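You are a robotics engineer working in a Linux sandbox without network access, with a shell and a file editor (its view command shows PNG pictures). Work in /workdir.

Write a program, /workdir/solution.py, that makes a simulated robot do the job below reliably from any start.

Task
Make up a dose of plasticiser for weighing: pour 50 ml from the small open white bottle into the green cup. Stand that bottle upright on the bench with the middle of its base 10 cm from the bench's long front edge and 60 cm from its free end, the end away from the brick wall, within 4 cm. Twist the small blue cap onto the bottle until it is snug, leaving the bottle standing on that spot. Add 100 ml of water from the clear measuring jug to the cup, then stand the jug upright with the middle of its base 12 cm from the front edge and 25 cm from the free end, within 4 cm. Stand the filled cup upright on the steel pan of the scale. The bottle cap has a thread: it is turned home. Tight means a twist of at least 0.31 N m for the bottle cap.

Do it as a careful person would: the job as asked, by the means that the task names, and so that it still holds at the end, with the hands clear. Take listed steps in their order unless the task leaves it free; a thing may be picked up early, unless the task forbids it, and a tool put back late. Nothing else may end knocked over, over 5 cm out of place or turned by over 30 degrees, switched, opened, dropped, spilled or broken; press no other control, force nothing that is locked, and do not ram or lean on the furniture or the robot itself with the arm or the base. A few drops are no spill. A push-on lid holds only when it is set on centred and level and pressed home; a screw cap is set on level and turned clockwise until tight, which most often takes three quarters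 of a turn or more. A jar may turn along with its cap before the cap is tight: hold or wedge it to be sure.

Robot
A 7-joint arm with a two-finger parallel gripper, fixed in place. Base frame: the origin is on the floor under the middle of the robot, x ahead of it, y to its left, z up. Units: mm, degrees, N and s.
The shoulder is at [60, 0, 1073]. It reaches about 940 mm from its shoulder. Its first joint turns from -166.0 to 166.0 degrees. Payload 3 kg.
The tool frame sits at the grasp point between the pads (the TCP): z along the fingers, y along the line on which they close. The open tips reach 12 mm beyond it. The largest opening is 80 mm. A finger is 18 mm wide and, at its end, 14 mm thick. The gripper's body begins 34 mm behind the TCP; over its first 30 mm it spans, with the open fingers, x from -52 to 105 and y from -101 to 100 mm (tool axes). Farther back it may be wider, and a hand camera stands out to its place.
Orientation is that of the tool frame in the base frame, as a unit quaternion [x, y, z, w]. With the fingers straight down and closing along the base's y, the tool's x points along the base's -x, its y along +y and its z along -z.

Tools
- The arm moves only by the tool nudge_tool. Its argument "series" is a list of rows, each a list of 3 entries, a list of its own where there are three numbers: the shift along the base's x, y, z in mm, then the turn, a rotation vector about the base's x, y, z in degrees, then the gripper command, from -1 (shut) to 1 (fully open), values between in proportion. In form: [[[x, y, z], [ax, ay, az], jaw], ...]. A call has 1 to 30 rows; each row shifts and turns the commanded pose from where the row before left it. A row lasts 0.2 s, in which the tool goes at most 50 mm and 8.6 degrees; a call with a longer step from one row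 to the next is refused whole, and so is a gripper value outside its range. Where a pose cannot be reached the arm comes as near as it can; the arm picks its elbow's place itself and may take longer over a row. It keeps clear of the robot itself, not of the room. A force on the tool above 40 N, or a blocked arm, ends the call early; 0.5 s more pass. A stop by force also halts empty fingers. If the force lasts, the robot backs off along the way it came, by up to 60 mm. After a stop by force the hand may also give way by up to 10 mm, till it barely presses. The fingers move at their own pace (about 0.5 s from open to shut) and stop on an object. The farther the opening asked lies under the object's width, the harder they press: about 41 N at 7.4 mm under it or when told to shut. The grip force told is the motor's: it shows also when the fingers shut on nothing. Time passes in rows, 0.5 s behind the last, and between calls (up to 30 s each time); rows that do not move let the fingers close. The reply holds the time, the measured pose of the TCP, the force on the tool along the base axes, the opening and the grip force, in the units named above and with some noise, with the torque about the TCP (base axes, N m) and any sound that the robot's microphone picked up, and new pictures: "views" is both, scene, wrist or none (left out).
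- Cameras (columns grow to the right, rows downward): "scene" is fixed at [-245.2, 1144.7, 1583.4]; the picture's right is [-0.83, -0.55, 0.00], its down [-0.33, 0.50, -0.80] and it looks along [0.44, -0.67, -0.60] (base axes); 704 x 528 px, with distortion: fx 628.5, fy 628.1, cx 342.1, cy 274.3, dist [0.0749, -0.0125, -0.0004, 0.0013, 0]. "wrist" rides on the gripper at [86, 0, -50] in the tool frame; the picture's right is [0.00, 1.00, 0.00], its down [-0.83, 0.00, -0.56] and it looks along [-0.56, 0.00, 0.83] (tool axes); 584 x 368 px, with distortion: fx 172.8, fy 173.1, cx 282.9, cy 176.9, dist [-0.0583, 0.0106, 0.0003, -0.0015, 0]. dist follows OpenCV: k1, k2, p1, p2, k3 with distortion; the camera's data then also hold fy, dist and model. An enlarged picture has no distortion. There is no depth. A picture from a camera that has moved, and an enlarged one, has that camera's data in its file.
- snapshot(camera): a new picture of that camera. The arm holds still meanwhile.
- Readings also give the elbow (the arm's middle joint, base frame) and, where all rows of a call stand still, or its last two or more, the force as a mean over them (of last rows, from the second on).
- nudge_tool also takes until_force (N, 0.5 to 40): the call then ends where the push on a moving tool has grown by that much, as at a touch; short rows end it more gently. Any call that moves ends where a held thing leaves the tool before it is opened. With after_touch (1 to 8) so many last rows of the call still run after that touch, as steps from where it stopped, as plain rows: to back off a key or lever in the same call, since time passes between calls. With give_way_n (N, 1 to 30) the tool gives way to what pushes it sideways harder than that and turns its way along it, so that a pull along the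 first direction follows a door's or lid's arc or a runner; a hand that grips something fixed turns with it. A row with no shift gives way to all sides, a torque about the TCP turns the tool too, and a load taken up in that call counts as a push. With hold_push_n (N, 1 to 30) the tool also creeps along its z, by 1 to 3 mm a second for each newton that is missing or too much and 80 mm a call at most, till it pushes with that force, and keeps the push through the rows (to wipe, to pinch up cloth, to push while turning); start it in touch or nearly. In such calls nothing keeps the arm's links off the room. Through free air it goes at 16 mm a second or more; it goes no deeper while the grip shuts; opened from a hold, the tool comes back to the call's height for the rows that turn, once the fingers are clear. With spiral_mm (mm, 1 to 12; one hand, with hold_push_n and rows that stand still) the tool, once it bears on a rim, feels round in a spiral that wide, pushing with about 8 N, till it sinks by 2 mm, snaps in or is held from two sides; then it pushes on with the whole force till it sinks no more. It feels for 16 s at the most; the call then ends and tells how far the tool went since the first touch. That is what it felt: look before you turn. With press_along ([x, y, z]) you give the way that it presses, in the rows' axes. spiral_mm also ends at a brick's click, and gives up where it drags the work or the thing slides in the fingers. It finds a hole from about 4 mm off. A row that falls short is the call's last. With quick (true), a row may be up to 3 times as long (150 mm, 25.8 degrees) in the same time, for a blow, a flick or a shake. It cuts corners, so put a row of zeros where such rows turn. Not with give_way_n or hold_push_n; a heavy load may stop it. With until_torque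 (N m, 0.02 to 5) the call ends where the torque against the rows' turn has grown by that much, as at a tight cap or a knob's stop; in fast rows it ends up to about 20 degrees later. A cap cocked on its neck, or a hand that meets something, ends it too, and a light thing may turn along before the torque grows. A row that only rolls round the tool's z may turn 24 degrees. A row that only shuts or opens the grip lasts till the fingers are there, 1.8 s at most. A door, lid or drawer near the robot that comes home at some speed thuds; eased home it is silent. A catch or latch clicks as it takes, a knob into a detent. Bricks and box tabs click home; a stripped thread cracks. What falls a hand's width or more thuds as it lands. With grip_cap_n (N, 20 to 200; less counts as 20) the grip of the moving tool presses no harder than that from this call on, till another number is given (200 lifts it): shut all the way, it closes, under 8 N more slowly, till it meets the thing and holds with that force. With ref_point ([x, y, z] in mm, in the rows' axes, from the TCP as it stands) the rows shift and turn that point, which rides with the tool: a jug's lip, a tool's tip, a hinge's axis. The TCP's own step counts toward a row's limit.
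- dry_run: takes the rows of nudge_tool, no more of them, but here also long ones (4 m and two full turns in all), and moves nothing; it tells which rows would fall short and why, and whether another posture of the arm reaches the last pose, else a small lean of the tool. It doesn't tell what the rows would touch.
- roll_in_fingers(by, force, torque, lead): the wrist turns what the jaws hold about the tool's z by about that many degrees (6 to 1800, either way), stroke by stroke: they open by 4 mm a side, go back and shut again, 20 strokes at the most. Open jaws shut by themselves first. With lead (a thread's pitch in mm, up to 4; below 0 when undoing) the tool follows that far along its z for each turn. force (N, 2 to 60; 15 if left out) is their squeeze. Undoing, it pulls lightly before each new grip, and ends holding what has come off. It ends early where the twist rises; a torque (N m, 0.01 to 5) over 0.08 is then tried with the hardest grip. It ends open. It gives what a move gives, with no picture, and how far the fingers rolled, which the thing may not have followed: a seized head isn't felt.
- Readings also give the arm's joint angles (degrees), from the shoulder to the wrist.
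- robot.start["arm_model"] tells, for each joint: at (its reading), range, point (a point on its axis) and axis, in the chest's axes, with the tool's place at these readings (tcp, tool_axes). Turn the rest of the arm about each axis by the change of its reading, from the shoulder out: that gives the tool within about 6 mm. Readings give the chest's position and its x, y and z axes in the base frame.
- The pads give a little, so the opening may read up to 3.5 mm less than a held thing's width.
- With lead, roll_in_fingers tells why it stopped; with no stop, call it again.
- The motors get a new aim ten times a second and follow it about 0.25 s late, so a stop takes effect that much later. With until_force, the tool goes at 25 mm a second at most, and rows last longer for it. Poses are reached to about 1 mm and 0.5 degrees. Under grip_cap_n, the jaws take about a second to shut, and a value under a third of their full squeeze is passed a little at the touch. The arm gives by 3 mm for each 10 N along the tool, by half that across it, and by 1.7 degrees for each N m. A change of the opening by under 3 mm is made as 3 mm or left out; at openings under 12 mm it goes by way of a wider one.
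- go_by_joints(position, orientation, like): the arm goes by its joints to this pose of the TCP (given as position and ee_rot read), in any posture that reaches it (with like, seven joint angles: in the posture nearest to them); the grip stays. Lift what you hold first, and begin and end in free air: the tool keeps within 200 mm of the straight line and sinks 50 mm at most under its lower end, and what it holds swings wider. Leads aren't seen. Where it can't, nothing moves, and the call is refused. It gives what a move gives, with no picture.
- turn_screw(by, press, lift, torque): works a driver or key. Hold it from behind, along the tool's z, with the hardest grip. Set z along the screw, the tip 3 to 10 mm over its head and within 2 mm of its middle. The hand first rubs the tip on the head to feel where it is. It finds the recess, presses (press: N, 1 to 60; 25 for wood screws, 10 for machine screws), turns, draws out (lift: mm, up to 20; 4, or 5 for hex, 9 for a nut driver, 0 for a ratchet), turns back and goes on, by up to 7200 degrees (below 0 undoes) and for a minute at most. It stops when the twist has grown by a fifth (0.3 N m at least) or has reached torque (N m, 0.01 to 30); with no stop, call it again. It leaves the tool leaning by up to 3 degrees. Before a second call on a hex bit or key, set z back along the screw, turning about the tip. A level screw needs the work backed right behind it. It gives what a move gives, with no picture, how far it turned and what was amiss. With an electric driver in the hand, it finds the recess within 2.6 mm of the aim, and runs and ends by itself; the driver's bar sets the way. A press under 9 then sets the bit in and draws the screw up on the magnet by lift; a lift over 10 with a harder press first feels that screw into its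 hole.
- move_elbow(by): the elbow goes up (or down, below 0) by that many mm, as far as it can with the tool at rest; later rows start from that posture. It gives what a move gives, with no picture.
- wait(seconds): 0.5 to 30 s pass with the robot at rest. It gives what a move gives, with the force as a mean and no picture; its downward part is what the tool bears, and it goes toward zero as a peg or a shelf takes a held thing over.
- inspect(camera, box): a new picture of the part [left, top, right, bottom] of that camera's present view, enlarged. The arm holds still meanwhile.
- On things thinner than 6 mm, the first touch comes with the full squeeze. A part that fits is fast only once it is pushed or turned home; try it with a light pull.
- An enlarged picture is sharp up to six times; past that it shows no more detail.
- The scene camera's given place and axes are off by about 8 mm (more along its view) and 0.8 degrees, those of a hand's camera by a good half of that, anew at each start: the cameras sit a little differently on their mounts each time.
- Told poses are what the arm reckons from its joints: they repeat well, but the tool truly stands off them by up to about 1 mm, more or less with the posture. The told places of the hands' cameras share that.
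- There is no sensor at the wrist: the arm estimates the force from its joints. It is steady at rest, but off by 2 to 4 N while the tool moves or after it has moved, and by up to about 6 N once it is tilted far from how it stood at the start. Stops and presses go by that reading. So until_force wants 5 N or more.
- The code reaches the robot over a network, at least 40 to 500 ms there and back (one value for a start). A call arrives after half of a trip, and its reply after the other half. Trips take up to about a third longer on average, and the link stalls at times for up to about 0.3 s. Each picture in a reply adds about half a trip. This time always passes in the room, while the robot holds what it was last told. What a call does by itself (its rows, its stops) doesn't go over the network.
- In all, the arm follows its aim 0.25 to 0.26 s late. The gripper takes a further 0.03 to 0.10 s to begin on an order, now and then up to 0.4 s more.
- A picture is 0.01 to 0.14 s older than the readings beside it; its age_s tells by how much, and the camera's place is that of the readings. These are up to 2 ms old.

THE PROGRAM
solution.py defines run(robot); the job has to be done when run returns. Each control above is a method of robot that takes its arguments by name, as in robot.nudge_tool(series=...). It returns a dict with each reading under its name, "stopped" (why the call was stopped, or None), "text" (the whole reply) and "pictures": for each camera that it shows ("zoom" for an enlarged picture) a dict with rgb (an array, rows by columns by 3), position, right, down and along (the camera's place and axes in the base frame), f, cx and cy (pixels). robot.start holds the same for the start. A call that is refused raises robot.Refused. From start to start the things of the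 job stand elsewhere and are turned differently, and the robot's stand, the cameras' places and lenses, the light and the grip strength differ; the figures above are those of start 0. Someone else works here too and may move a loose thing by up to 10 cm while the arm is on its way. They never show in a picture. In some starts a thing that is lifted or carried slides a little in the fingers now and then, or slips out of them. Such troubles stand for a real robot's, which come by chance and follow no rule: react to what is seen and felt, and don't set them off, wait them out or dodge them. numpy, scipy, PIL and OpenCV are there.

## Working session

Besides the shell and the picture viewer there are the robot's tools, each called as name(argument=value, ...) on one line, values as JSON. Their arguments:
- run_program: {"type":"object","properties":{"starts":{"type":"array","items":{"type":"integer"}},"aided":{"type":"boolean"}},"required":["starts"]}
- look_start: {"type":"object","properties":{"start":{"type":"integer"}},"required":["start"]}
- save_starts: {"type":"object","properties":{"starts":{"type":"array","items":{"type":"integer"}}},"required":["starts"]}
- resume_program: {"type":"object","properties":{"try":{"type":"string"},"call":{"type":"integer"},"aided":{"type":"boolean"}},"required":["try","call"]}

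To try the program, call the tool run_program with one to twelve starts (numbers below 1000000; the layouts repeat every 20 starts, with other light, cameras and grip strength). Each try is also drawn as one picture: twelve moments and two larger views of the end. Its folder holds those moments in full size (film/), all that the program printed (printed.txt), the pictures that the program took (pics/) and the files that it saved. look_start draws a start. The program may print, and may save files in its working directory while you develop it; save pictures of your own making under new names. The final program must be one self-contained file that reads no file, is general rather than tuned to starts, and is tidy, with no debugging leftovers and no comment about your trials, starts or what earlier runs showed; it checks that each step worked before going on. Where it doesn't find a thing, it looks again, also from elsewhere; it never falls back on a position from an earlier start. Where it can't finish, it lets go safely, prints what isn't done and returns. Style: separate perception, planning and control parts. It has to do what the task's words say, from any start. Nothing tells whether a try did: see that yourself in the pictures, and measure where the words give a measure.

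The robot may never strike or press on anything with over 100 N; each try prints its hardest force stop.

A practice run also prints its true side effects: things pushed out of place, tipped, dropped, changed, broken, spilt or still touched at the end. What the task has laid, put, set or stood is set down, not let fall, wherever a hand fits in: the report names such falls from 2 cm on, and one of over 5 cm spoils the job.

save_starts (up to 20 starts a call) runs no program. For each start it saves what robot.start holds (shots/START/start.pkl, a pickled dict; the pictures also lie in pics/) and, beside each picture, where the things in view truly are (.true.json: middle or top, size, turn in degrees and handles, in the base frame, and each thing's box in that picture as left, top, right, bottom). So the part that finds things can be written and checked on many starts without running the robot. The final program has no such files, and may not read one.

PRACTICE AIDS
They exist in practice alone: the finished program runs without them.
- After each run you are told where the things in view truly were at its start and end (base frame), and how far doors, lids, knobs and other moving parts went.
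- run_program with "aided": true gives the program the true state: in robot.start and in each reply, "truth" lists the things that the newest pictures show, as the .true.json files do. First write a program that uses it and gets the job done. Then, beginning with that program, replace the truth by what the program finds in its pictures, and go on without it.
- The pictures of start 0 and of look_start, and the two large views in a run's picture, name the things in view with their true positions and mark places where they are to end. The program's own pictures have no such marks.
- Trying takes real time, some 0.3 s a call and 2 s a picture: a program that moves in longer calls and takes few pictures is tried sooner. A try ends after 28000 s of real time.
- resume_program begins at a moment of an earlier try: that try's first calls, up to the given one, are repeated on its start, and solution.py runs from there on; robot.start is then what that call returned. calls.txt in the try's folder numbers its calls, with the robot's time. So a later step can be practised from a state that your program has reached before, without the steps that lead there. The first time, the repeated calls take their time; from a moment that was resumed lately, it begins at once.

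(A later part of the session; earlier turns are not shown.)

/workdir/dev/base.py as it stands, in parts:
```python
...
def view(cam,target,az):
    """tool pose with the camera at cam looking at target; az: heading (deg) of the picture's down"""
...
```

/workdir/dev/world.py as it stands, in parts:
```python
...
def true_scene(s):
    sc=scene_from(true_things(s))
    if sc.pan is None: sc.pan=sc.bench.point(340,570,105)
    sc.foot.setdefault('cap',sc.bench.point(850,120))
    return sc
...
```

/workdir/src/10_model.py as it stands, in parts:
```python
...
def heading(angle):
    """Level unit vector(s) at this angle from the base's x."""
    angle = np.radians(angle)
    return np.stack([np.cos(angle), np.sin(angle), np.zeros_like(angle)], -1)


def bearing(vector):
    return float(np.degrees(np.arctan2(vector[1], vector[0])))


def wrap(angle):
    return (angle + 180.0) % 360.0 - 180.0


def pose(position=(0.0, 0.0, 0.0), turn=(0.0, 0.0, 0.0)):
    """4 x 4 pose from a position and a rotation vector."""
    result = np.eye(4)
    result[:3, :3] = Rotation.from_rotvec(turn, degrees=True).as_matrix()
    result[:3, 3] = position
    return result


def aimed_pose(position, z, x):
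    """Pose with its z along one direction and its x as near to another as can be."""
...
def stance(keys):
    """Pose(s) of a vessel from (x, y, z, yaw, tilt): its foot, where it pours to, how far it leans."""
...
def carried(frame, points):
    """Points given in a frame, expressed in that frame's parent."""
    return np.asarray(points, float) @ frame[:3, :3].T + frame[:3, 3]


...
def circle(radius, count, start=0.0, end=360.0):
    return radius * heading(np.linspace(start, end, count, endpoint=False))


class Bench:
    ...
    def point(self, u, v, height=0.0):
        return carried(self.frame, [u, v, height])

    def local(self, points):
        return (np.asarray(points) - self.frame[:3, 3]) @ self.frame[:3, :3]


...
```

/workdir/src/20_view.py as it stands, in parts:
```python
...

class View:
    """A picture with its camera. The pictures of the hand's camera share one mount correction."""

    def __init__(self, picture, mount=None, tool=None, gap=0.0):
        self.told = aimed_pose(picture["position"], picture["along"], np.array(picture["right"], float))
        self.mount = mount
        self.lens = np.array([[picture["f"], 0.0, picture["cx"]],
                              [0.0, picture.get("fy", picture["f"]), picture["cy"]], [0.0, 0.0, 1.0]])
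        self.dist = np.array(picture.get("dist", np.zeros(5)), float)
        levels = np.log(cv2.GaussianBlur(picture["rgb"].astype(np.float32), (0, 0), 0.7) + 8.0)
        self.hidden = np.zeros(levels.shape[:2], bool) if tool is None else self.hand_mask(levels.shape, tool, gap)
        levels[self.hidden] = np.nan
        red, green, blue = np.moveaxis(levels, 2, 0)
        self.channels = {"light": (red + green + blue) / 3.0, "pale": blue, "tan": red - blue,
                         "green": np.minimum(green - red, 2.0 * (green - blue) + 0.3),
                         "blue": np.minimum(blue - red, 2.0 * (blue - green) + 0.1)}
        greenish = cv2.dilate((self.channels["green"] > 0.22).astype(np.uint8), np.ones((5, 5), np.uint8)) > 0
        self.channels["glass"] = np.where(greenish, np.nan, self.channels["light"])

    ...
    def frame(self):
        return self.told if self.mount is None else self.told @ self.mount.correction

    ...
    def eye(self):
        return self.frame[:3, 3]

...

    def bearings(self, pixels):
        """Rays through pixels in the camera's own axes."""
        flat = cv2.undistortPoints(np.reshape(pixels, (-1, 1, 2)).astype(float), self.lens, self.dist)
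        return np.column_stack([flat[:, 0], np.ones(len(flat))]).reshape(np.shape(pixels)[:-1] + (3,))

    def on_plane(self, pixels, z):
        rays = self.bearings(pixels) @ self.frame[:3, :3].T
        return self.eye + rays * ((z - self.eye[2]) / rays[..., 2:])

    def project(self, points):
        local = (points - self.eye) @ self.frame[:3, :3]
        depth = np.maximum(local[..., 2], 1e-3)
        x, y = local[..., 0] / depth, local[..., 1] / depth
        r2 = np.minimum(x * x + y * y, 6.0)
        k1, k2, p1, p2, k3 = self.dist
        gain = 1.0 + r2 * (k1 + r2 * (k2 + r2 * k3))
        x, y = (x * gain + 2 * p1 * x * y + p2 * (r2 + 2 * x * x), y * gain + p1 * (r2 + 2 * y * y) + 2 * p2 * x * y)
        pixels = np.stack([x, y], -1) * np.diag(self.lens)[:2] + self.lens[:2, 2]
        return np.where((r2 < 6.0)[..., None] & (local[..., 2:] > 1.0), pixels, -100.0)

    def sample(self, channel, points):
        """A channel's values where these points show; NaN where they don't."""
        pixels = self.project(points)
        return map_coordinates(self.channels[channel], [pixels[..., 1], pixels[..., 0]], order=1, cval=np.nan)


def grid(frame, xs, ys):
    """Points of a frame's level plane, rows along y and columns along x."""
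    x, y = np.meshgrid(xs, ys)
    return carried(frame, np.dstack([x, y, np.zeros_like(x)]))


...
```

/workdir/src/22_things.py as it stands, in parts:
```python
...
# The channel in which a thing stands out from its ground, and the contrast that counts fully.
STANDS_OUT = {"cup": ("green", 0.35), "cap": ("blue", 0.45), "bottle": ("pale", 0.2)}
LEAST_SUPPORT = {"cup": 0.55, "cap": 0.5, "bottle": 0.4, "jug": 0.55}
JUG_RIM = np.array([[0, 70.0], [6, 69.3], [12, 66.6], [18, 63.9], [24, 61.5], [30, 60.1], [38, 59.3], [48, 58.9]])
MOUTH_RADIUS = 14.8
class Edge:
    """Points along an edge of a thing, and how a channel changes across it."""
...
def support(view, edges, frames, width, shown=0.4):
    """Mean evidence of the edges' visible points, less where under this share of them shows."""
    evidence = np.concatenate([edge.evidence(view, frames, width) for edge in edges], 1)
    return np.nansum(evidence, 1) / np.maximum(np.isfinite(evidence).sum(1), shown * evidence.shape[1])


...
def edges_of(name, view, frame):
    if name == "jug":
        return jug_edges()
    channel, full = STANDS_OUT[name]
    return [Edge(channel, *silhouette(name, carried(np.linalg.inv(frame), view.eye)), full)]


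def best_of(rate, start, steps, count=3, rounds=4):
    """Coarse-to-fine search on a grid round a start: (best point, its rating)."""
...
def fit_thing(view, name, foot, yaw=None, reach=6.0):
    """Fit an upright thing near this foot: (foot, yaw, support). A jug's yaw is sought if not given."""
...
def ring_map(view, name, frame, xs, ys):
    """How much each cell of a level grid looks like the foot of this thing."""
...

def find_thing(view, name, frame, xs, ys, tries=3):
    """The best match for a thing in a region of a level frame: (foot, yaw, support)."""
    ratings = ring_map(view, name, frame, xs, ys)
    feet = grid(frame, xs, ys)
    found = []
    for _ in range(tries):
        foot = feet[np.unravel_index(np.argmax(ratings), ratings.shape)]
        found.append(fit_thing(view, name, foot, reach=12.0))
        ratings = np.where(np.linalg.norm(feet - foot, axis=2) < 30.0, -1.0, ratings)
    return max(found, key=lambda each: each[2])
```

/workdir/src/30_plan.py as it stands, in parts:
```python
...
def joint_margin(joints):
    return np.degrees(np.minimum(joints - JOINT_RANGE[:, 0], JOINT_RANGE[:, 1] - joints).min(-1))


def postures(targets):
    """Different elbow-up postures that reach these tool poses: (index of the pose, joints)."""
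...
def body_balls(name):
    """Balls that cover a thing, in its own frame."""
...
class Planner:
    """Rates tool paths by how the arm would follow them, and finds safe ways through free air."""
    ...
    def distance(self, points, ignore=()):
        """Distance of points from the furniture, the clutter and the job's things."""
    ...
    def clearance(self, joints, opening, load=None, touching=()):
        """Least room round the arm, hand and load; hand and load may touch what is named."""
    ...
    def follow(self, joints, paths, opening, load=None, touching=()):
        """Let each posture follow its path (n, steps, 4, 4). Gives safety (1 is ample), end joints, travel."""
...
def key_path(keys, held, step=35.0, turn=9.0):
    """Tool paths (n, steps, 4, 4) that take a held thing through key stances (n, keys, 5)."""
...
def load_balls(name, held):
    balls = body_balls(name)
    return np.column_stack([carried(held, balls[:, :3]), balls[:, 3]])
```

```bash
cd /workdir && python3 - <<'E'
p='src/20_view.py'; s=open(p).read()
s=s.replace('''    def bearings(self, pixels):''','''    def hide(self, name, frame):
        """Blank out where a thing in this pose shows."""
        mask = np.zeros(self.hidden.shape, np.uint8)
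        rings = [self.project(carried(frame, circle(radius + 2.0, 36) + height * UP)) for radius, height in OUTLINE[name]]
        for pair in zip(rings, rings[1:]):
            pixels = np.vstack(pair)
            pixels = pixels[(pixels != OFF_PICTURE).any(1)]
            if len(pixels) > 2:
                cv2.fillConvexPoly(mask, cv2.convexHull(pixels.round().astype(np.int32)), 1)
        self.channels = {key: np.where(mask > 0, np.nan, channel) for key, channel in self.channels.items()}

    def bearings(self, pixels):''')
s=s.replace("pixels, -100.0)","pixels, OFF_PICTURE)")
s=s.replace('''

class View:''','''
OFF_PICTURE = -100.0


class View:''')
s=s.replace('''    def on_plane(self, pixels, z):
        rays = self.bearings(pixels) @ self.frame[:3, :3].T
        return self.eye + rays * ((z - self.eye[2]) / rays[..., 2:])

''','')
s=s.replace('''"pale": blue, "tan": red - blue,''','''"pale": blue, "tan": red - blue,
                         "white": 2.0 * blue - red,''')
open(p,'w').write(s)

p='src/22_things.py'; s=open(p).read()
s=s.replace('''STANDS_OUT = {"cup": ("green", 0.35), "cap": ("blue", 0.45), "bottle": ("pale", 0.2)}
LEAST_SUPPORT = {"cup": 0.55, "cap": 0.5, "bottle": 0.4, "jug": 0.55}''','''STANDS_OUT = {"cup": ("green", 0.45), "cap": ("blue", 0.8), "bottle": ("white", 0.3)}
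LEAST_SUPPORT = {"cup": 0.5, "cap": 0.55, "bottle": 0.55, "jug": 0.55}''')
a=s.index("def find_thing")
s=s[:a]+'''def likely_feet(view, name, frame, xs, ys, count=3):
    """The best matches for a thing in a region of a level frame, the best first: (foot, yaw, support)."""
    ratings = ring_map(view, name, frame, xs, ys)
    feet = grid(frame, xs, ys)
    found = []
    for _ in range(count):
        foot = feet[np.unravel_index(np.argmax(ratings), ratings.shape)]
        found.append(fit_thing(view, name, foot, reach=12.0))
        ratings = np.where(np.linalg.norm(feet - foot, axis=2) < 30.0, -1.0, ratings)
    return sorted(found, key=lambda each: -each[2])


def has_dark_mouth(view, foot):
    """Whether the top of a bottle at this foot shows an opening."""
    top = foot + HEIGHT["bottle"] * UP
    away = (top - view.eye) * [1.0, 1.0, 0.0] / (view.eye[2] - top[2])
    if np.linalg.norm(away) > 0.8:
        return True
    inside = view.sample("light", top - 9.0 * away + circle(3.0, 8))
    rim = view.sample("light", top + circle(MOUTH_RADIUS, 24))
    return bool(np.nanmedian(np.r_[rim, -9.0]) - np.nanmedian(np.r_[inside, 9.0]) > 0.5)
'''
open(p,'w').write(s)
E
cat > src/26_close.py <<'E'


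# ---- close looks: what the hand holds, the bottle's mouth, the level in the cup

CUP_FLOOR = 2.5                     # the inner floor's height
CUP_INNER = (36.5, 0.153)           # the inner radius there, and its growth with height


def mouth_edges():
    ring = circle(1.0, 72)
    return [Edge("light", (MOUTH_RADIUS - 1.0) * ring + HEIGHT["bottle"] * UP, -ring, 0.5)]


def fit_mouth(view, foot):
    """The bottle's foot as its mouth shows it, and the support for that."""
    key, rating = np.r_[foot, 0.0, 0.0], 0.0
    for width, step, count in ((1.2, 0.8, 7), (0.6, 0.25, 3)):
        key, rating = best_of(lambda keys: support(view, mouth_edges(), stance(keys), width),
                              key, [step, step, 0, 0, 0], count, 2)
    return key[:3], rating


def fit_held(view, name, tool, held):
    """A held thing's pose in the tool, allowing for a slide or turn on the pads, and the support for it."""
    def slid(tried):
        return np.array([pose([x, y, z], [0.0, turn, 0.0]) for x, y, z, turn in tried]) @ held

    best, rating = np.zeros(4), 0.0
    for width, steps, count in ((3.0, [3.0, 0.0, 3.0, 2.5], 4), (1.5, [1.0, 0.7, 1.0, 1.0], 2), (0.8, [0.4, 0.3, 0.4, 0.4], 2)):
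        edges = edges_of(name, view, tool @ slid([best])[0])[:1]
        if name == "bottle":
            edges = [Edge("light", edges[0].points, edges[0].outward, 0.4, signed=False)] + mouth_edges()
        width = max(width, 2.0 * (name == "jug"))
        best, rating = best_of(lambda tried: support(view, edges, tool @ slid(tried), width), best, steps, count, 2)
    return slid([best])[0], rating


def cup_volume(level):
    depth = max(level - CUP_FLOOR, 0.0)
    low, high = CUP_INNER[0], CUP_INNER[0] + CUP_INNER[1] * depth
    return np.pi * depth * (low * low + low * high + high * high) / 3000.0


def wall_chart(view, cup, channel):
    """The cup's far inner wall, unrolled: (heights, a column of the channel for each way round)."""
    heights = np.arange(CUP_FLOOR - 6.0, 70.0, 0.1)
    ways = heading(bearing(cup - view.eye) + np.arange(-50.0, 50.1, 2.0))
    radii = CUP_INNER[0] + CUP_INNER[1] * (heights - CUP_FLOOR)
    return heights, view.sample(channel, cup + radii[:, None, None] * ways + heights[:, None, None] * UP)


def read_level(view, cup):
    """How high the liquid stands in the cup; its floor's height if none shows."""
    heights, chart = wall_chart(view, cup, "green")
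    span = 12
    rise = np.nan_to_num(chart[2 * span:] - chart[:-2 * span])
    steepest = rise.argmax(0)
    sharp = rise.max(0) > 0.25
    if sharp.mean() < 0.4:
        return CUP_FLOOR
    return float(np.median(heights[steepest[sharp] + span]))
E
python3 - <<'E'
p='/workdir/src/35_manoeuvre.py'; s=open(p).read()
a=s.index("LIP = ")
head='''

# ---- grips, and the ways that the held things take

LIP = {"bottle": 16.0, "jug": JUG_SPOUT}
POUR_TILTS = {"bottle": (44.0, 96.0), "jug": (40.0, 86.0)}      # from where the lip is kept over the cup; the most
CARRY_HEIGHT = 115.0
GAUGE_HEIGHT = 330.0                # of the camera
YAW_STEP = 15.0


class Grip:
    """A way to hold a thing: the tool's pose and its way in, both in the thing's frame."""

    def __init__(self, name, tool, way_in, opening, gap, gauges=()):
        self.name = name
        self.held = np.linalg.inv(tool)
        self.way_in = np.array(way_in, float)       # offsets from the grasp, the farthest first
        self.opening = opening                      # on the way in
        self.gap = gap                              # least and most opening that means a hold
        self.gauges = gauges                        # (tilt, offset of the cup from the camera) with a free view

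    def tool_at(self, key, offset=(0.0, 0.0, 0.0)):
        return stance(key) @ pose(offset) @ np.linalg.inv(self.held)

    def entry(self, keys, step=30.0):
        """Tool paths from the hover to the grasp for things at these stances."""
        corners = np.vstack([self.way_in, np.zeros(3)])
        offsets = [corners[:1]] + [np.linspace(a, b, int(np.linalg.norm(b - a) / step) + 2)[1:]
                                   for a, b in zip(corners, corners[1:])]
        return np.stack([self.tool_at(keys, offset) for offset in np.vstack(offsets)], -3)

    def rate(self, planner, joints, keys, touching=()):
        """How the arm would follow as it carries the thing through key stances."""
        return planner.follow(joints, key_path(keys, self.held), np.mean(self.gap),
                              load_balls(self.name, self.held), (self.name,) + touching)


def bottle_grip():
    """Round the body, from the side; the bottle pours away from the hand."""
    return Grip("bottle", aimed_pose([-7.0, 0.0, 80.0], [1.0, 0.0, -0.2126], UP), [[-70, 0, 120], [-70, 0, 0]],
                80.0, (62.0, 74.0), [(44.0, np.array([0.0, side * 160.0, 0.0])) for side in (-1, 1)])


def rim_grip(name, angle, side, depth=12.0):
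    """A pinch of the wall from above, at this angle round the rim."""
    (low, _), (high, height) = OUTLINE[name]
    lean = (high - low) / height
    outward, along = heading(angle), side * heading(angle + 90.0)
    tool = aimed_pose((high - 1.0 - lean * depth) * outward + (height - depth) * UP, -UP - lean * outward, along)
    return Grip(name, tool, [[0, 0, 110], 30.0 * (UP + lean * outward)], 30.0, (0.6, 7.0),
                [(0.0, 145.0 * outward - 40.0 * along)])


def cap_grip():
    return Grip("cap", aimed_pose([0.0, 0.0, 13.5], -UP, heading(0.0)), [[0, 0, 130], [0, 0, 40]], 58.0, (33.0, 40.0))


def upright_key(foot, yaw, lift=0.0):
    return np.r_[foot + lift * UP, yaw, 0.0]


def merit_of(safety, travel):
    return safety - travel / 3000.0


def entries(planner, grip, keys, lift):
    """Ways to take a thing up from these stances: (index of the stance, hover posture, safety, lifted posture)."""
    keys = np.array(keys)
    paths = grip.entry(keys)
    index, hover = postures(paths[:, 0])
    if not len(index):
        return index, hover, np.zeros(0), hover
    safety, joints, _ = planner.follow(hover, paths[index], grip.opening, touching=(grip.name, "bench"))
    lifts = np.stack([keys[index], keys[index] + [0.0, 0.0, lift, 0.0, 0.0]], 1)
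    lift_safety, joints, _ = planner.follow(joints, key_path(lifts, grip.held), grip.opening, touching=(grip.name, "bench"))
    return index, hover, np.minimum(safety, lift_safety), joints


def safest(safety, joints, keep):
    """Indices of the few safest postures."""
    order = np.argsort(-safety - joint_margin(joints) / 1000.0)[:keep]
    return order[safety[order] >= safety[order[0]] - 0.25]


def transfer(key, goal, yaw, height):
    """Key stances from where a thing is held to just over its goal."""
    top = max(key[2], BENCH_Z + height)
    return [key, np.r_[key[:2], top, key[3], 0.0], np.r_[goal[:2], top, yaw, 0.0], upright_key(goal, yaw, 30.0)]


def placings(planner, grip, joints, keys, goal, height):
    """For each posture and stance the best way to put the held thing down: (merit, yaw)."""
    turns = np.arange(-150.0, 151.0, YAW_STEP * 2)
    index = np.repeat(np.arange(len(keys)), len(turns))
    yaws = keys[index, 3] + np.tile(turns, len(keys))
    safety, joints, travel = grip.rate(planner, joints[index], [transfer(keys[i], goal, y, height)
                                                                for i, y in zip(index, yaws)])
    stands = np.array([upright_key(goal, yaw) for yaw in yaws])
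    leave = planner.follow(joints, grip.entry(stands)[:, ::-1], grip.opening, touching=(grip.name,))[0]
    if grip.name == "jug":
        handles = goal - JUG_HANDLE[1] * heading(yaws) + 40.0 * UP
        leave = np.minimum(leave, planner.distance(handles, ("jug", "bench")) / 60.0)
    merit = merit_of(np.minimum(safety, leave), travel).reshape(len(keys), -1)
    return merit.max(1), yaws.reshape(merit.shape)[np.arange(len(keys)), merit.argmax(1)]


# ---- pouring

def pour_key(name, cup, yaw, tilt):
    """The stance that holds the lip as low over the cup as the vessel's side allows."""
    height = HEIGHT[name]
    heights = np.linspace(0.0, height, 60)
    radii = np.interp(heights, OUTLINE[name][:, 1], OUTLINE[name][:, 0])
    radii = np.maximum(radii, LIP[name] - 0.6 * (height - heights))
    c, s = np.cos(np.radians(tilt)), np.sin(np.radians(tilt))
    ahead, above = radii * c + heights * s, heights * c - radii * s
    back = 12.0 + ahead[-1]
    outside = np.maximum(back - ahead - OUTLINE["cup"][-1, 0], 0.0)
    room = 18.0
    needed = HEIGHT["cup"] + np.sqrt(np.maximum(room ** 2 - outside ** 2, 0.0)) - above
    lift = max(needed[outside < room].max(), 30.0 - above.min())
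    return np.r_[cup - back * heading(yaw) + lift * UP, yaw, tilt]


class Pouring:
    """The stances of a vessel that pours into the cup, and the search for good headings for them."""

    def __init__(self, planner, grip, goal):
        self.planner, self.grip, self.goal = planner, grip, goal
        self.low, self.high = POUR_TILTS[grip.name]

    @property
    def cup(self):
        return self.planner.scene.foot["cup"]

    def gauge_key(self, yaw, side):
        """The stance from which the camera looks past the vessel into the cup."""
        tilt, offset = self.grip.gauges[side]
        key = np.array([0.0, 0.0, 0.0, yaw, tilt])
        camera = (self.grip.tool_at(key) @ WRIST_CAMERA)[:3, 3]
        key[:3] = self.cup + GAUGE_HEIGHT * UP - carried(pose(turn=[0, 0, yaw]), offset) - camera
        return key

    def to_gauge(self, key, yaw, side):
        gauge = self.gauge_key(yaw, side)
        return [key, np.r_[key[:2], max(key[2], gauge[2]), key[3:]], gauge]

    def tilting(self, yaw, start, end, count=None):
        tilts = np.linspace(start, end, count or int(abs(end - start) / 6.0) + 2)
        return [pour_key(self.grip.name, self.cup, yaw, tilt) for tilt in tilts]

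    def dip(self, yaw, side, tilt):
        """From the gauging stance to pouring at this tilt."""
        gauge, keys = self.gauge_key(yaw, side), self.tilting(yaw, self.low, tilt)
        return [gauge, np.r_[keys[0][:2], max(gauge[2], keys[0][2]), keys[0][3:]]] + keys

    def headings(self, joints, keys, keep=12):
        """The best of all ways on from these postures and stances: (merit, which of them, yaw, side)."""
        options = list(itertools.product(range(len(keys)), np.arange(-180.0, 181.0, YAW_STEP), range(len(self.grip.gauges))))
        options = [(i, keys[i, 3] + turn, side) for i, turn, side in options]
        safety, joints, travel = self.grip.rate(self.planner, joints[[i for i, _, _ in options]],
                                                [self.to_gauge(keys[i], yaw, side) for i, yaw, side in options])
        good = np.flatnonzero(safety >= min(safety.max(), LEAST_SAFETY))
        dip_safety, _, dip_travel = self.grip.rate(self.planner, joints[good],
                                                   [self.dip(*options[i][1:], self.high) for i in good], ("cup",))
        merit = merit_of(np.minimum(safety[good], dip_safety), travel[good] + dip_travel)
        best = np.argsort(-merit)[:keep]
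        gauges = np.array([self.gauge_key(*options[i][1:]) for i in good[best]])
        merit = np.minimum(merit[best], 0.1 + placings(self.planner, self.grip, joints[good[best]], gauges,
                                                       self.goal, CARRY_HEIGHT)[0])
        return (merit.max(),) + options[good[best[np.argmax(merit)]]]

    def pickings(self, yaws):
        """The best way to pick the vessel up with one of these yaws: (merit, yaw, posture at the hover)."""
        foot = self.planner.scene.foot[self.grip.name]
        index, hover, safety, joints = entries(self.planner, self.grip, [upright_key(foot, yaw) for yaw in yaws], CARRY_HEIGHT)
        if not len(index):
            return -np.inf, 0.0, None
        good = safest(safety, joints, 10)
        merit, which, _, _ = self.headings(joints[good], np.array([upright_key(foot, yaws[i], CARRY_HEIGHT) for i in index[good]]))
        return min(merit, safety[good[which]]), yaws[index[good[which]]], hover[good[which]]


def vessel_plans(planner, name, goal):
    """Ways to take up a vessel for pouring: (merit, grip, yaw, posture at the hover)."""
    if name == "bottle":
        options = [(bottle_grip(), np.arange(0.0, 360.0, YAW_STEP))]
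    else:
        options = [(rim_grip(name, side * angle, side), [planner.scene.yaw[name]]) for angle in (90.0, 135.0) for side in (1, -1)]
    plans = []
    for grip, yaws in options:
        merit, yaw, hover = Pouring(planner, grip, goal).pickings(yaws)
        plans.append((merit, grip, yaw, hover))
    return plans


# ---- the cup and the cap

CUP_CARRY_HEIGHT = 200.0
CAP_CARRY_HEIGHT = 215.0
STROKE = (-125.0, 25.0)             # the last joint's angles between which the cap is turned


def cup_plans(planner, goal):
    """Ways to take up the cup for carrying it to a goal: (merit, grip, yaw, posture at the hover)."""
    foot, yaws = planner.scene.foot["cup"], np.arange(0.0, 360.0, 20.0)
    plans = []
    for side in (1, -1):
        grip = rim_grip("cup", 0.0, side)
        index, hover, safety, joints = entries(planner, grip, [upright_key(foot, yaw) for yaw in yaws], CUP_CARRY_HEIGHT)
        if len(index):
            good = safest(safety, joints, 16)
            keys = np.array([upright_key(foot, yaws[i], CUP_CARRY_HEIGHT) for i in index[good]])
            merit = np.minimum(safety[good], placings(planner, grip, joints[good], keys, goal, CUP_CARRY_HEIGHT)[0])
            best = good[np.argmax(merit)]
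            plans.append((merit.max(), grip, yaws[index[best]], hover[best]))
    return plans


def cap_plans(planner):
    """Ways to take up the cap that leave room for a second grip a quarter turn on."""
    foot, yaws, grip = planner.scene.foot["cap"], np.arange(0.0, 360.0, YAW_STEP), cap_grip()
    index, hover, safety, joints = entries(planner, grip, [upright_key(foot, yaw) for yaw in yaws], 25.0)
    if not len(index):
        return []
    keys = [[upright_key(foot, yaws[i] + turn, lift) for turn, lift in ((0, 25), (90, 25), (90, 0), (90, CAP_CARRY_HEIGHT))]
            for i in index]
    turn_safety, joints, _ = planner.follow(joints, key_path(keys, grip.held), grip.opening, touching=("cap", "bench"))
    merit = np.minimum(safety, turn_safety) - np.abs(np.degrees(joints[:, 6]) - np.mean(STROKE)) / 1000.0
    return [(merit[i], grip, yaws[index[i]], hover[i]) for i in np.argsort(-merit)[:4]]


def free_spot(planner, name, spot):
    """The place near a spot that leaves a thing room: (place, room)."""
    places = spot + np.vstack([np.zeros((1, 3))] + [circle(radius, 16) for radius in (7.0, 14.0, 21.0)])
    balls = body_balls(name)[:8 * max(1, int(HEIGHT[name] / 35))]
    room = (planner.distance(places[:, None] + balls[:, :3], (name, "bench")) - balls[:, 3]).min(1)
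    best = np.argmax(np.minimum(room, 35.0) - 0.5 * np.linalg.norm(places - spot, axis=1))
    return places[best], room[best]
'''
open(p,'w').write(head)
E
cat > /tmp/t.py <<'E'
import sys,time; sys.path.insert(0,'/workdir/dev')
from data import *
for s in map(int,sys.argv[1:]):
    sc=true_scene(s); pl=Planner(sc); b=sc.bench; t0=time.time()
    g,room=free_spot(pl,'bottle',b.point(*BOTTLE_SPOT))
    o=f'{s} spot {b.local(g)[:2].round()} {room:.0f} bottle '+' '.join(f'{p[0]:.2f}' for p in vessel_plans(pl,'bottle',g))+f' ({time.time()-t0:.0f}s)'
    sc.foot['bottle']=g
    o+=' cap '+' '.join(f'{p[0]:.2f}' for p in cap_plans(pl)[:1]); del sc.foot['cap']; t0=time.time()
    g,room=free_spot(pl,'jug',b.point(*JUG_SPOT))
    o+=f' {b.local(g)[:2].round()} jug '+' '.join(f'{p[0]:.2f}' for p in vessel_plans(pl,'jug',g))+f' ({time.time()-t0:.0f}s)'
    sc.foot['jug']=g; sc.yaw['jug']=b.yaw; t0=time.time()
    for off in (0,30,60): o+=f' cup{off} '+' '.join(f'{p[0]:.2f}' for p in cup_plans(pl,sc.pan-off*heading(b.yaw+90)))
    print(o,f'({time.time()-t0:.0f}s)',flush=True)
E
export OMP_NUM_THREADS=1; (python3 /tmp/t.py 0 1 2 3 4 5 6 7 8 9 > /tmp/o1 2>&1 &  python3 /tmp/t.py 10 11 12 13 14 15 16 17 18 19 > /tmp/o2 2>&1; wait); cat /tmp/o1 /tmp/o2
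```

```text
0 spot [600. 100.] 40 bottle 0.95 (1s) cap 1.00 [250. 120.] jug 0.96 0.51 0.36 0.96 (1s) cup0 -2.02 -2.02 cup30 -2.02 -1.45 cup60 0.95 0.96 (1s)
1 spot [600. 100.] 71 bottle 0.95 (1s) cap 1.00 [250. 120.] jug 0.84 0.95 0.93 0.95 (2s) cup0 -2.02 -1.69 cup30 0.97 0.97 cup60 0.97 0.97 (1s)
2 spot [600. 100.] 83 bottle 0.95 (1s) cap 1.00 [250. 120.] jug 0.94 0.95 0.88 0.96 (2s) cup0 -2.03 -1.59 cup30 0.79 0.80 cup60 0.98 0.97 (1s)
3 spot [600. 100.] 43 bottle 0.95 (1s) cap 0.44 [250. 120.] jug 0.93 0.35 0.63 0.95 (2s) cup0 -2.02 -2.02 cup30 -2.02 -2.02 cup60 -0.07 -0.09 (1s)
4 spot [600. 100.] 37 bottle 0.96 (1s) cap 1.00 [250. 120.] jug 0.45 0.16 0.17 0.57 (1s) cup0 0.98 0.95 cup30 0.98 0.98 cup60 0.98 0.98 (1s)
5 spot [600. 100.] 36 bottle 0.95 (1s) cap 1.00 [250. 120.] jug 0.76 0.50 0.35 0.96 (1s) cup0 -2.02 -2.02 cup30 0.03 0.03 cup60 0.97 0.97 (1s)
6 spot [600. 100.] 40 bottle 0.96 (1s) cap 1.00 [250. 120.] jug 0.19 0.35 0.34 0.95 (1s) cup0 0.97 0.94 cup30 0.98 0.97 cup60 0.98 0.98 (1s)
7 spot [600. 100.] 40 bottle 0.95 (1s) cap 0.44 [250. 120.] jug 0.93 0.35 0.34 0.95 (2s) cup0 -2.02 -2.02 cup30 -2.02 -1.57 cup60 0.68 0.70 (1s)
8 spot [600. 100.] 40 bottle 0.96 (1s) cap 1.00 [250. 120.] jug 0.83 0.35 0.34 0.95 (1s) cup0 -2.02 -2.02 cup30 -2.02 -1.45 cup60 0.95 0.96 (1s)
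9 spot [600. 100.] 43 bottle 0.96 (1s) cap 1.00 [250. 120.] jug 0.63 0.35 0.38 0.94 (1s) cup0 -0.02 -0.31 cup30 0.97 0.94 cup60 0.98 0.96 (1s)
10 spot [600. 100.] 36 bottle 0.96 (1s) cap 1.00 [250. 120.] jug 0.94 0.26 0.14 -0.08 (1s) cup0 0.97 0.97 cup30 0.98 0.97 cup60 0.98 0.98 (1s)
11 spot [610.  90.] 37 bottle 0.96 (1s) cap 1.00 [250. 120.] jug 0.74 -0.17 0.10 -0.28 (1s) cup0 0.98 0.98 cup30 0.98 0.98 cup60 0.98 0.98 (1s)
12 spot [600. 100.] 48 bottle 0.95 (1s) cap 1.00 [250. 120.] jug 0.96 0.57 0.64 0.88 (1s) cup0 -2.02 -2.02 cup30 0.47 0.48 cup60 0.97 0.97 (1s)
13 spot [600. 100.] 40 bottle 0.95 (1s) cap 1.00 [250. 120.] jug 0.96 0.62 0.48 0.96 (1s) cup0 -2.02 -2.02 cup30 -2.02 -1.45 cup60 0.95 0.96 (1s)
14 spot [600. 100.] 43 bottle 0.96 (1s) cap 1.00 [250. 120.] jug 0.92 0.94 0.79 0.96 (1s) cup0 -2.02 -2.01 cup30 -2.02 -1.50 cup60 0.94 0.95 (1s)
15 spot [600. 100.] 49 bottle 0.07 (1s) cap 1.00 [250. 120.] jug -0.50 0.22 0.33 0.48 (1s) cup0 -2.03 -1.93 cup30 0.70 0.17 cup60 0.95 0.92 (1s)
16 spot [600. 100.] 48 bottle 0.96 (1s) cap 1.00 [250. 120.] jug 0.96 0.53 0.65 0.96 (1s) cup0 -2.02 -1.44 cup30 0.83 0.70 cup60 0.97 0.97 (1s)
17 spot [600. 100.] 40 bottle 0.95 (1s) cap 1.00 [250. 120.] jug 0.96 0.48 0.32 0.96 (1s) cup0 -2.02 -2.02 cup30 -2.02 -1.45 cup60 0.95 0.96 (1s)
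18 spot [600. 100.] 40 bottle 0.96 (1s) cap 1.00 [250. 120.] jug -0.21 0.29 0.24 0.92 (1s) cup0 0.48 0.48 cup30 0.97 0.95 cup60 0.98 0.96 (1s)
19 spot [600. 100.] 42 bottle 0.96 (1s) cap 1.00 [250. 120.] jug -0.40 0.26 0.21 0.83 (2s) cup0 0.97 0.97 cup30 0.98 0.98 cup60 0.98 0.98 (1s)
```

```bash
cd /workdir && cat > /tmp/t2.py <<'E'
import sys,time; sys.path.insert(0,'/workdir/dev')
from data import *
sc=true_scene(15); pl=Planner(sc); b=sc.bench
print({k:b.local(v).round() for k,v in sc.foot.items()}, sc.yaw['jug']-b.yaw)
g=b.point(*BOTTLE_SPOT); grip=bottle_grip(); yaws=np.arange(0,360,15.)
for foot,nm in ((sc.foot['bottle'],'pick'),(g,'goal')):
    sc.foot['bottle']=foot
    index,hover,safety,joints=entries(pl,grip,[upright_key(foot,y) for y in yaws],CARRY_HEIGHT)
    print(nm)
    for i in np.argsort(-safety)[:12]: print(wrap(yaws[index[i]]-b.yaw),safety[i].round(2),np.degrees(hover[i]).round(),np.degrees(joints[i]).round())
sc=true_scene(15); pl=Planner(sc)
P=Pouring(pl,grip,g); foot=sc.foot['bottle']
index,hover,safety,joints=entries(pl,grip,[upright_key(foot,y) for y in yaws],CARRY_HEIGHT)
for i in np.argsort(-safety)[:4]:
    key=upright_key(foot,yaws[index[i]],CARRY_HEIGHT); print('from',wrap(key[3]-b.yaw))
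    for turn in range(-180,181,15):
        for side in (0,1):
            y=key[3]+turn
            s1,j,_=grip.rate(pl,joints[i],[P.to_gauge(key,y,side)])
            if s1[0]<0: continue
            s2,_,_=grip.rate(pl,j,[P.dip(y,side,96)],('cup',))
            s3=placings(pl,grip,j,P.gauge_key(y,side)[None],g,CARRY_HEIGHT)
            if s2[0]>0.3: print('  ',wrap(y-b.yaw),side,s1,s2,s3[0],wrap(s3[1]-b.yaw))
E
python3 /tmp/t2.py
```

```text
{'bottle': array([749., 109.,   0.]), 'cup': array([471.,  64.,   0.]), 'jug': array([294.,  67.,   0.]), 'cap': array([850., 120.,   0.])} -30.0
pick
135.0 1.0 [-67. -14.  47. 148.  73. 101.  36.] [-64. -20.  54. 152.  84. 100.  37.]
135.0 1.0 [-13. -10.  -6. 149.  68.  92.  38.] [ -7. -12.   0. 152.  77.  85.  39.]
165.0 1.0 [ 51.  28. -70. 120.  62. 128.  24.] [ 67.  19. -76. 130.  63. 117.  28.]
165.0 1.0 [-12.  11.  -0. 122.  51. 109.  35.] [ -8.   5.   3. 132.  55. 103.  35.]
165.0 1.0 [-59.  16.  50. 124.  44. 102.  41.] [-60.   8.  56. 132.  52.  99.  38.]
150.0 1.0 [ 27.   2. -43. 136.  59. 102.  36.] [ 33.  -4. -40. 142.  64.  93.  38.]
150.0 1.0 [-20.   1.   4. 136.  59. 101.  37.] [-16.  -3.   9. 142.  66.  95.  37.]
150.0 1.0 [-66.   2.  51. 136.  58. 100.  37.] [-66.  -6.  58. 142.  68.  99.  36.]
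165.0 1.0 [ 26.  14. -40. 122.  55. 116.  31.] [ 33.   6. -38. 131.  57. 106.  34.]
-180.0 1.0 [-39.  23.  36. 111.  37. 111.  40.] [-39.  15.  39. 122.  42. 106.  37.]
-180.0 1.0 [ 52.  48. -74. 104.  61. 146.  11.] [ 66.  43. -80. 117.  62. 141.  12.]
-180.0 1.0 [  2.  20. -10. 109.  45. 120.  31.] [  6.  12.  -8. 121.  47. 113.  32.]
goal
-180.0 1.0 [-47.   4.  53. 134.  50. 105.  35.] [-48.  -7.  59. 142.  60. 106.  32.]
165.0 1.0 [ 45. -11. -44. 147.  56.  93.  39.] [ 52. -16. -40. 153.  63.  84.  41.]
165.0 1.0 [  1.  -8.  -1. 147.  59.  99.  35.] [  6. -12.   5. 152.  68.  94.  37.]
165.0 1.0 [-39. -10.  38. 146.  62. 104.  33.] [-35. -17.  44. 152.  72. 103.  34.]
-180.0 1.0 [ 76.   8. -72. 133.  54. 112.  30.] [ 86. -13. -72. 144.  51.  91.  40.]
-180.0 1.0 [ 47.   3. -42. 134.  52. 108.  32.] [ 52.  -5. -39. 143.  56.  99.  36.]
-180.0 1.0 [  4.   2.   1. 134.  51. 107.  33.] [  8.  -4.   5. 142.  57. 101.  34.]
-165.0 0.72 [ 77.  35. -76. 118.  56. 136.  13.] [ 95.  29. -84. 130.  58. 129.  18.]
-165.0 0.72 [ 49.  15. -41. 121.  47. 120.  26.] [ 56.   5. -40. 132.  49. 111.  30.]
-165.0 0.72 [-27.  14.  39. 123.  40. 109.  36.] [-27.   5.  44. 133.  46. 106.  33.]
-165.0 0.72 [ 17.  11.  -7. 122.  44. 115.  30.] [ 21.   4.  -5. 133.  48. 109.  31.]
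150.0 0.6 [-46. -26.  41. 158.  75. 108.  34.] [-39. -33.  47. 162.  89. 106.  38.]
from 135.0
   -75.0 0 [1.] [1.] [-2.01] [165.]
   -60.0 0 [1.] [0.5] [-0.74] [-120.]
from 135.0
   -135.0 0 [1.] [0.77] [0.03] [135.]
   -135.0 1 [1.] [0.77] [-0.66] [135.]
   -120.0 0 [1.] [0.81] [-0.02] [150.]
   -120.0 1 [1.] [0.81] [-0.88] [-120.]
   -105.0 0 [1.] [0.85] [0.02] [135.]
   -105.0 1 [1.] [0.85] [-0.64] [135.]
   -90.0 0 [1.] [0.89] [-0.03] [150.]
   -90.0 1 [0.52] [0.89] [-0.03] [150.]
   -75.0 0 [1.] [0.92] [-0.83] [-105.]
   -75.0 1 [0.47] [0.47] [-0.14] [135.]
   -60.0 0 [1.] [0.5] [-0.73] [-120.]
   -60.0 1 [0.47] [0.47] [-0.03] [150.]
from 165.0
from 165.0
   -150.0 1 [1.] [0.36] [-0.01] [150.]
   -135.0 0 [1.] [0.59] [-0.09] [135.]
   -135.0 1 [1.] [0.77] [-0.58] [135.]
   -120.0 0 [1.] [0.81] [-0.02] [150.]
   -120.0 1 [1.] [0.81] [-0.88] [-120.]
   -105.0 0 [1.] [0.85] [0.02] [135.]
   -105.0 1 [1.] [0.86] [-0.67] [135.]
   -90.0 0 [1.] [0.89] [-0.03] [150.]
   -90.0 1 [0.52] [0.89] [-0.03] [150.]
   -75.0 0 [1.] [0.92] [-0.83] [-105.]
   -75.0 1 [0.47] [0.47] [-0.34] [135.]
   -60.0 0 [1.] [0.5] [-0.73] [-120.]
   -60.0 1 [0.47] [0.47] [-0.03] [150.]
```

```bash
cd /workdir && python3 - <<'E'
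p='/workdir/src/35_manoeuvre.py'; s=open(p).read()
a=s.index("def transfer("); b=s.index("# ---- pouring")
s=s[:a]+'''def transfers(key, goal, yaw, height):
    """Key stances from where a thing is held to just over its goal: straight, coming down early, and bowed."""
    top = max(key[2], BENCH_Z + height)
    start, end, over = np.r_[key[:2], top, key[3:]], np.r_[goal[:2], top, yaw, 0.0], upright_key(goal, yaw, 30.0)
    middle = (start + end) / 2.0
    bow = np.r_[130.0 * heading(bearing(middle[:3] - ARM_FOOT)), 0.0, 0.0]
    return [[key, start, np.r_[middle[:4], 0.0], end, over],
            [key, start, middle, np.r_[(middle[:3] + end[:3]) / 2.0, end[3:]], over],
            [key, start, middle + bow, end, over]]


def placings(planner, grip, joints, keys, goal, height):
    """For each posture and stance the best way to put the held thing down: (merits, key stances)."""
    turns = np.arange(-150.0, 151.0, YAW_STEP * 2)
    paths = np.array([path for key in keys for turn in turns for path in transfers(key, goal, key[3] + turn, height)])
    index = np.repeat(np.arange(len(keys)), len(paths) // len(keys))
    safety, joints, travel = grip.rate(planner, joints[index], paths)
    yaws = paths[:, -1, 3]
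    stands = np.array([upright_key(goal, yaw) for yaw in yaws])
    leave = planner.follow(joints, grip.entry(stands)[:, ::-1], grip.opening, touching=(grip.name, "bench"))[0]
    if grip.name == "jug":
        handles = goal - JUG_HANDLE[1] * heading(yaws) + 40.0 * UP
        leave = np.minimum(leave, planner.distance(handles, ("jug", "bench")) / 60.0)
    merit = merit_of(np.minimum(safety, leave), travel).reshape(len(keys), -1)
    return merit.max(1), paths[np.arange(len(keys)) * merit.shape[1] + merit.argmax(1)]


'''+s[b:]
a=s.index("def rim_grip("); b=s.index("def cap_grip")
s=s[:a]+'''def rim_grip(name, angle, side, slant=0.0, depth=12.0):
    """A pinch of the wall from above, at this angle round the rim, the hand slanted along the wall."""
    (low, _), (high, height) = OUTLINE[name]
    lean = (high - low) / height
    outward, along = heading(angle), side * heading(angle + 90.0)
    tool = aimed_pose((high - 1.0 - lean * depth) * outward + (height - depth) * UP, -UP - lean * outward, along)
    tool = tool @ pose(turn=[0.0, slant, 0.0])
    back = -tool[:3, 2]
    return Grip(name, tool, [100.0 * back + 30.0 * outward * (name == "cup"), 35.0 * back], 30.0, (0.6, 7.0),
                [(0.0, 145.0 * outward - 40.0 * along)])


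'''+s[b:]
s=s.replace('''    for side in (1, -1):
        grip = rim_grip("cup", 0.0, side)
''','''    for side, slant in itertools.product((1, -1), (0.0, 20.0)):
        grip = rim_grip("cup", 0.0, side, slant)
''').replace("plans.append((merit.max(), grip, yaws[index[best]], hover[best]))","plans.append((merit.max() - slant / 100.0, grip, yaws[index[best]], hover[best]))")
s=s.replace("good = safest(safety, joints, 16)","good = safest(safety, joints, 24)")
open(p,'w').write(s)
E
export OMP_NUM_THREADS=1; (python3 /tmp/t.py 0 1 2 3 4 5 6 7 8 9 > /tmp/o1 2>&1 &  python3 /tmp/t.py 10 11 12 13 14 15 16 17 18 19 > /tmp/o2 2>&1; wait); cat /tmp/o1 /tmp/o2
```

```text
0 spot [600. 100.] 40 bottle 0.95 (1s) cap 1.00 [250. 120.] jug 0.96 0.51 0.36 0.96 (2s) cup0 -2.01 0.47 -2.01 0.24 cup30 0.78 0.77 0.79 0.77 cup60 0.98 0.78 0.98 0.78 (4s)
1 spot [600. 100.] 71 bottle 0.95 (1s) cap 1.00 [250. 120.] jug 0.84 0.95 0.93 0.95 (2s) cup0 0.83 0.77 0.84 0.77 cup30 0.97 0.78 0.98 0.78 cup60 0.97 0.78 0.98 0.78 (4s)
2 spot [600. 100.] 83 bottle 0.95 (1s) cap 1.00 [250. 120.] jug 0.94 0.95 0.88 0.95 (2s) cup0 0.58 0.77 0.59 0.75 cup30 0.98 0.78 0.98 0.78 cup60 0.98 0.78 0.98 0.78 (4s)
3 spot [600. 100.] 43 bottle 0.95 (1s) cap 0.44 [250. 120.] jug 0.93 0.35 0.63 0.95 (2s) cup0 -2.01 -2.21 -2.01 -1.54 cup30 -2.01 0.77 -2.01 0.69 cup60 0.97 0.78 0.97 0.78 (5s)
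4 spot [600. 100.] 37 bottle 0.96 (1s) cap 1.00 [250. 120.] jug 0.45 0.16 0.17 0.57 (2s) cup0 0.98 0.78 0.95 0.78 cup30 0.98 0.78 0.98 0.78 cup60 0.98 0.78 0.98 0.78 (5s)
5 spot [600. 100.] 36 bottle 0.95 (1s) cap 1.00 [250. 120.] jug 0.76 0.50 0.35 0.96 (2s) cup0 -2.01 0.77 -2.01 0.58 cup30 0.96 0.77 0.97 0.77 cup60 0.97 0.78 0.98 0.78 (5s)
6 spot [600. 100.] 40 bottle 0.96 (1s) cap 1.00 [250. 120.] jug 0.19 0.35 0.34 0.95 (2s) cup0 0.97 0.77 0.97 0.77 cup30 0.98 0.78 0.97 0.78 cup60 0.98 0.78 0.98 0.78 (6s)
7 spot [600. 100.] 40 bottle 0.95 (1s) cap 0.44 [250. 120.] jug 0.93 0.35 0.34 0.95 (2s) cup0 -2.01 0.12 -2.01 -0.10 cup30 0.45 0.77 0.48 0.77 cup60 0.98 0.78 0.98 0.78 (5s)
8 spot [600. 100.] 40 bottle 0.96 (1s) cap 1.00 [250. 120.] jug 0.83 0.35 0.34 0.95 (2s) cup0 -2.01 0.47 -2.01 0.24 cup30 0.78 0.77 0.79 0.77 cup60 0.98 0.78 0.98 0.78 (5s)
9 spot [600. 100.] 43 bottle 0.96 (1s) cap 1.00 [250. 120.] jug 0.46 0.35 0.38 0.94 (2s) cup0 0.96 0.76 0.93 0.77 cup30 0.97 0.77 0.95 0.77 cup60 0.98 0.77 0.97 0.78 (5s)
10 spot [600. 100.] 36 bottle 0.96 (1s) cap 1.00 [250. 120.] jug 0.94 0.26 0.14 -0.08 (2s) cup0 0.97 0.78 0.97 0.78 cup30 0.98 0.78 0.97 0.78 cup60 0.98 0.78 0.98 0.78 (4s)
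11 spot [610.  90.] 37 bottle 0.96 (1s) cap 1.00 [250. 120.] jug 0.74 -0.17 0.10 -0.28 (2s) cup0 0.98 0.78 0.97 0.78 cup30 0.98 0.78 0.98 0.78 cup60 0.98 0.78 0.98 0.78 (4s)
12 spot [600. 100.] 48 bottle 0.95 (1s) cap 1.00 [250. 120.] jug 0.96 0.57 0.64 0.88 (2s) cup0 0.13 0.77 0.15 0.71 cup30 0.97 0.78 0.97 0.78 cup60 0.98 0.78 0.98 0.78 (5s)
13 spot [600. 100.] 40 bottle 0.95 (1s) cap 1.00 [250. 120.] jug 0.96 0.62 0.48 0.96 (2s) cup0 -2.01 0.47 -2.01 0.24 cup30 0.78 0.77 0.79 0.77 cup60 0.98 0.78 0.98 0.78 (4s)
14 spot [600. 100.] 43 bottle 0.96 (1s) cap 1.00 [250. 120.] jug 0.92 0.94 0.78 0.96 (2s) cup0 -2.01 0.48 -2.01 0.23 cup30 0.79 0.77 0.78 0.77 cup60 0.97 0.77 0.97 0.78 (5s)
15 spot [600. 100.] 49 bottle 0.13 (1s) cap 1.00 [250. 120.] jug -0.50 0.22 0.33 0.48 (2s) cup0 0.54 0.76 -1.23 0.59 cup30 0.95 0.77 0.92 0.76 cup60 0.96 0.77 0.92 0.77 (4s)
16 spot [600. 100.] 48 bottle 0.96 (1s) cap 1.00 [250. 120.] jug 0.96 0.53 0.65 0.96 (2s) cup0 0.62 0.76 0.64 0.76 cup30 0.97 0.77 0.97 0.78 cup60 0.97 0.77 0.98 0.78 (6s)
17 spot [600. 100.] 40 bottle 0.95 (1s) cap 1.00 [250. 120.] jug 0.96 0.48 0.32 0.96 (2s) cup0 -2.01 0.47 -2.01 0.24 cup30 0.78 0.77 0.79 0.77 cup60 0.98 0.78 0.98 0.78 (5s)
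18 spot [600. 100.] 40 bottle 0.96 (1s) cap 1.00 [250. 120.] jug -0.21 0.29 0.24 0.92 (2s) cup0 0.96 0.77 0.94 0.77 cup30 0.97 0.77 0.95 0.78 cup60 0.98 0.78 0.97 0.78 (6s)
19 spot [600. 100.] 42 bottle 0.96 (2s) cap 1.00 [250. 120.] jug -0.40 0.26 0.21 0.83 (2s) cup0 0.97 0.78 0.98 0.78 cup30 0.98 0.78 0.98 0.78 cup60 0.98 0.78 0.98 0.78 (5s)
```

```bash
cd /workdir && cat > /tmp/t2.py <<'E'
import sys,time; sys.path.insert(0,'/workdir/dev')
from data import *
sc=true_scene(15); pl=Planner(sc); b=sc.bench
g=b.point(*BOTTLE_SPOT); grip=bottle_grip(); yaws=np.arange(0,360,15.)
P=Pouring(pl,grip,g); foot=sc.foot['bottle']
index,hover,safety,joints=entries(pl,grip,[upright_key(foot,y) for y in yaws],CARRY_HEIGHT)
for i in np.argsort(-safety)[1:2]:
    key=upright_key(foot,yaws[index[i]],CARRY_HEIGHT)
    y=key[3]+105; side=0
    s1,j,_=grip.rate(pl,joints[i],[P.to_gauge(key,y,side)])
    k=P.gauge_key(y,side); print(b.local(k[:3]),wrap(k[3]-b.yaw),s1)
    for path in transfers(k,g,key[3]+30,CARRY_HEIGHT)[::2]:
        q=j.copy(); print()
        for T in key_path([path],grip.held)[0]:
            s,q,_=pl.follow(q,T[None,None],70,load_balls('bottle',grip.held),('bottle',)); print(b.local(T[:3,3]).round(),s,np.degrees(q[0]).round(),pl.clearance(q,70,load_balls('bottle',grip.held),('bottle',)).round())
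        print('leave',pl.follow(q,grip.entry(upright_key(g,key[3]+30)[None])[:,::-1],80,touching=('bottle','bench'))[0])
E
python3 /tmp/t2.py
```

```text
[657.    64.83 178.05] -120.0 [1.]

[632.  21. 240.] [1.] [ 12. -26.  17. 139.  13. 100.   8.] [66.]
[627.  36. 247.] [1.] [ 10. -18.  17. 133.  17. 106.  15.] [93.]
[625.  51. 253.] [1.] [  8. -12.  16. 129.  22. 111.  21.] [120.]
[626.  65. 256.] [1.] [  7.  -6.  14. 126.  28. 115.  26.] [105.]
[630.  76. 258.] [1.] [  5.  -2.  12. 125.  35. 118.  30.] [87.]
[635.  85. 258.] [1.] [  3.   1.  10. 126.  42. 121.  33.] [67.]
[630.  88. 258.] [1.] [  2.  -2.   9. 130.  47. 117.  36.] [66.]
[624.  90. 258.] [1.] [  2.  -6.   9. 135.  52. 113.  38.] [66.]
[618.  93. 258.] [1.] [  1. -11.   8. 140.  57. 109.  40.] [67.]
[613.  96. 258.] [1.] [  1. -15.   8. 145.  63. 104.  43.] [68.]
[607.  98. 258.] [1.] [  0. -20.   9. 151.  69. 100.  45.] [71.]
[607.  98. 228.] [1.] [  0. -17.   9. 152.  69.  97.  41.] [43.]
[607.  98. 199.] [0.64] [  0. -13.  10. 152.  68.  95.  37.] [16.]
[607.  98. 169.] [-0.27] [  1.  -8.  10. 153.  68.  92.  33.] [-7.]
[607.  98. 140.] [-0.63] [  1.  -4.  11. 152.  68.  90.  29.] [-16.]
[607.  98. 110.] [-0.79] [  1.   1.  11. 152.  68.  87.  25.] [-20.]
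leave [-1.39]

[632.  21. 240.] [1.] [ 12. -26.  17. 139.  13. 100.   8.] [66.]
[626.  58. 244.] [1.] [ 10. -17.  18. 132.  17. 102.  16.] [95.]
[622.  95. 247.] [1.] [  9. -10.  18. 125.  21. 103.  24.] [128.]
[620. 132. 250.] [1.] [  9.  -3.  18. 119.  26. 104.  31.] [133.]
[619. 168. 253.] [1.] [  8.   2.  18. 114.  32. 104.  38.] [123.]
[620. 203. 255.] [1.] [  8.   7.  18. 110.  37. 103.  43.] [113.]
[617. 185. 256.] [1.] [  6.   3.  16. 118.  44. 102.  45.] [118.]
[614. 166. 258.] [1.] [  4.  -3.  15. 125.  51. 101.  45.] [106.]
[611. 145. 258.] [1.] [  3.  -8.  13. 134.  57. 100.  45.] [88.]
[609. 122. 258.] [1.] [  1. -14.  11. 142.  63. 100.  45.] [77.]
[607.  98. 258.] [1.] [  0. -20.   9. 151.  69. 100.  45.] [71.]
[607.  98. 228.] [1.] [  0. -17.  10. 152.  69.  97.  41.] [43.]
[607.  98. 199.] [0.64] [  0. -13.  10. 152.  68.  95.  37.] [16.]
[607.  98. 169.] [-0.27] [  0.  -8.  11. 153.  68.  92.  33.] [-7.]
[607.  98. 140.] [-0.63] [  0.  -4.  11. 152.  68.  90.  29.] [-16.]
[607.  98. 110.] [-0.79] [  1.   1.  11. 152.  68.  87.  25.] [-20.]
leave [-1.39]
```

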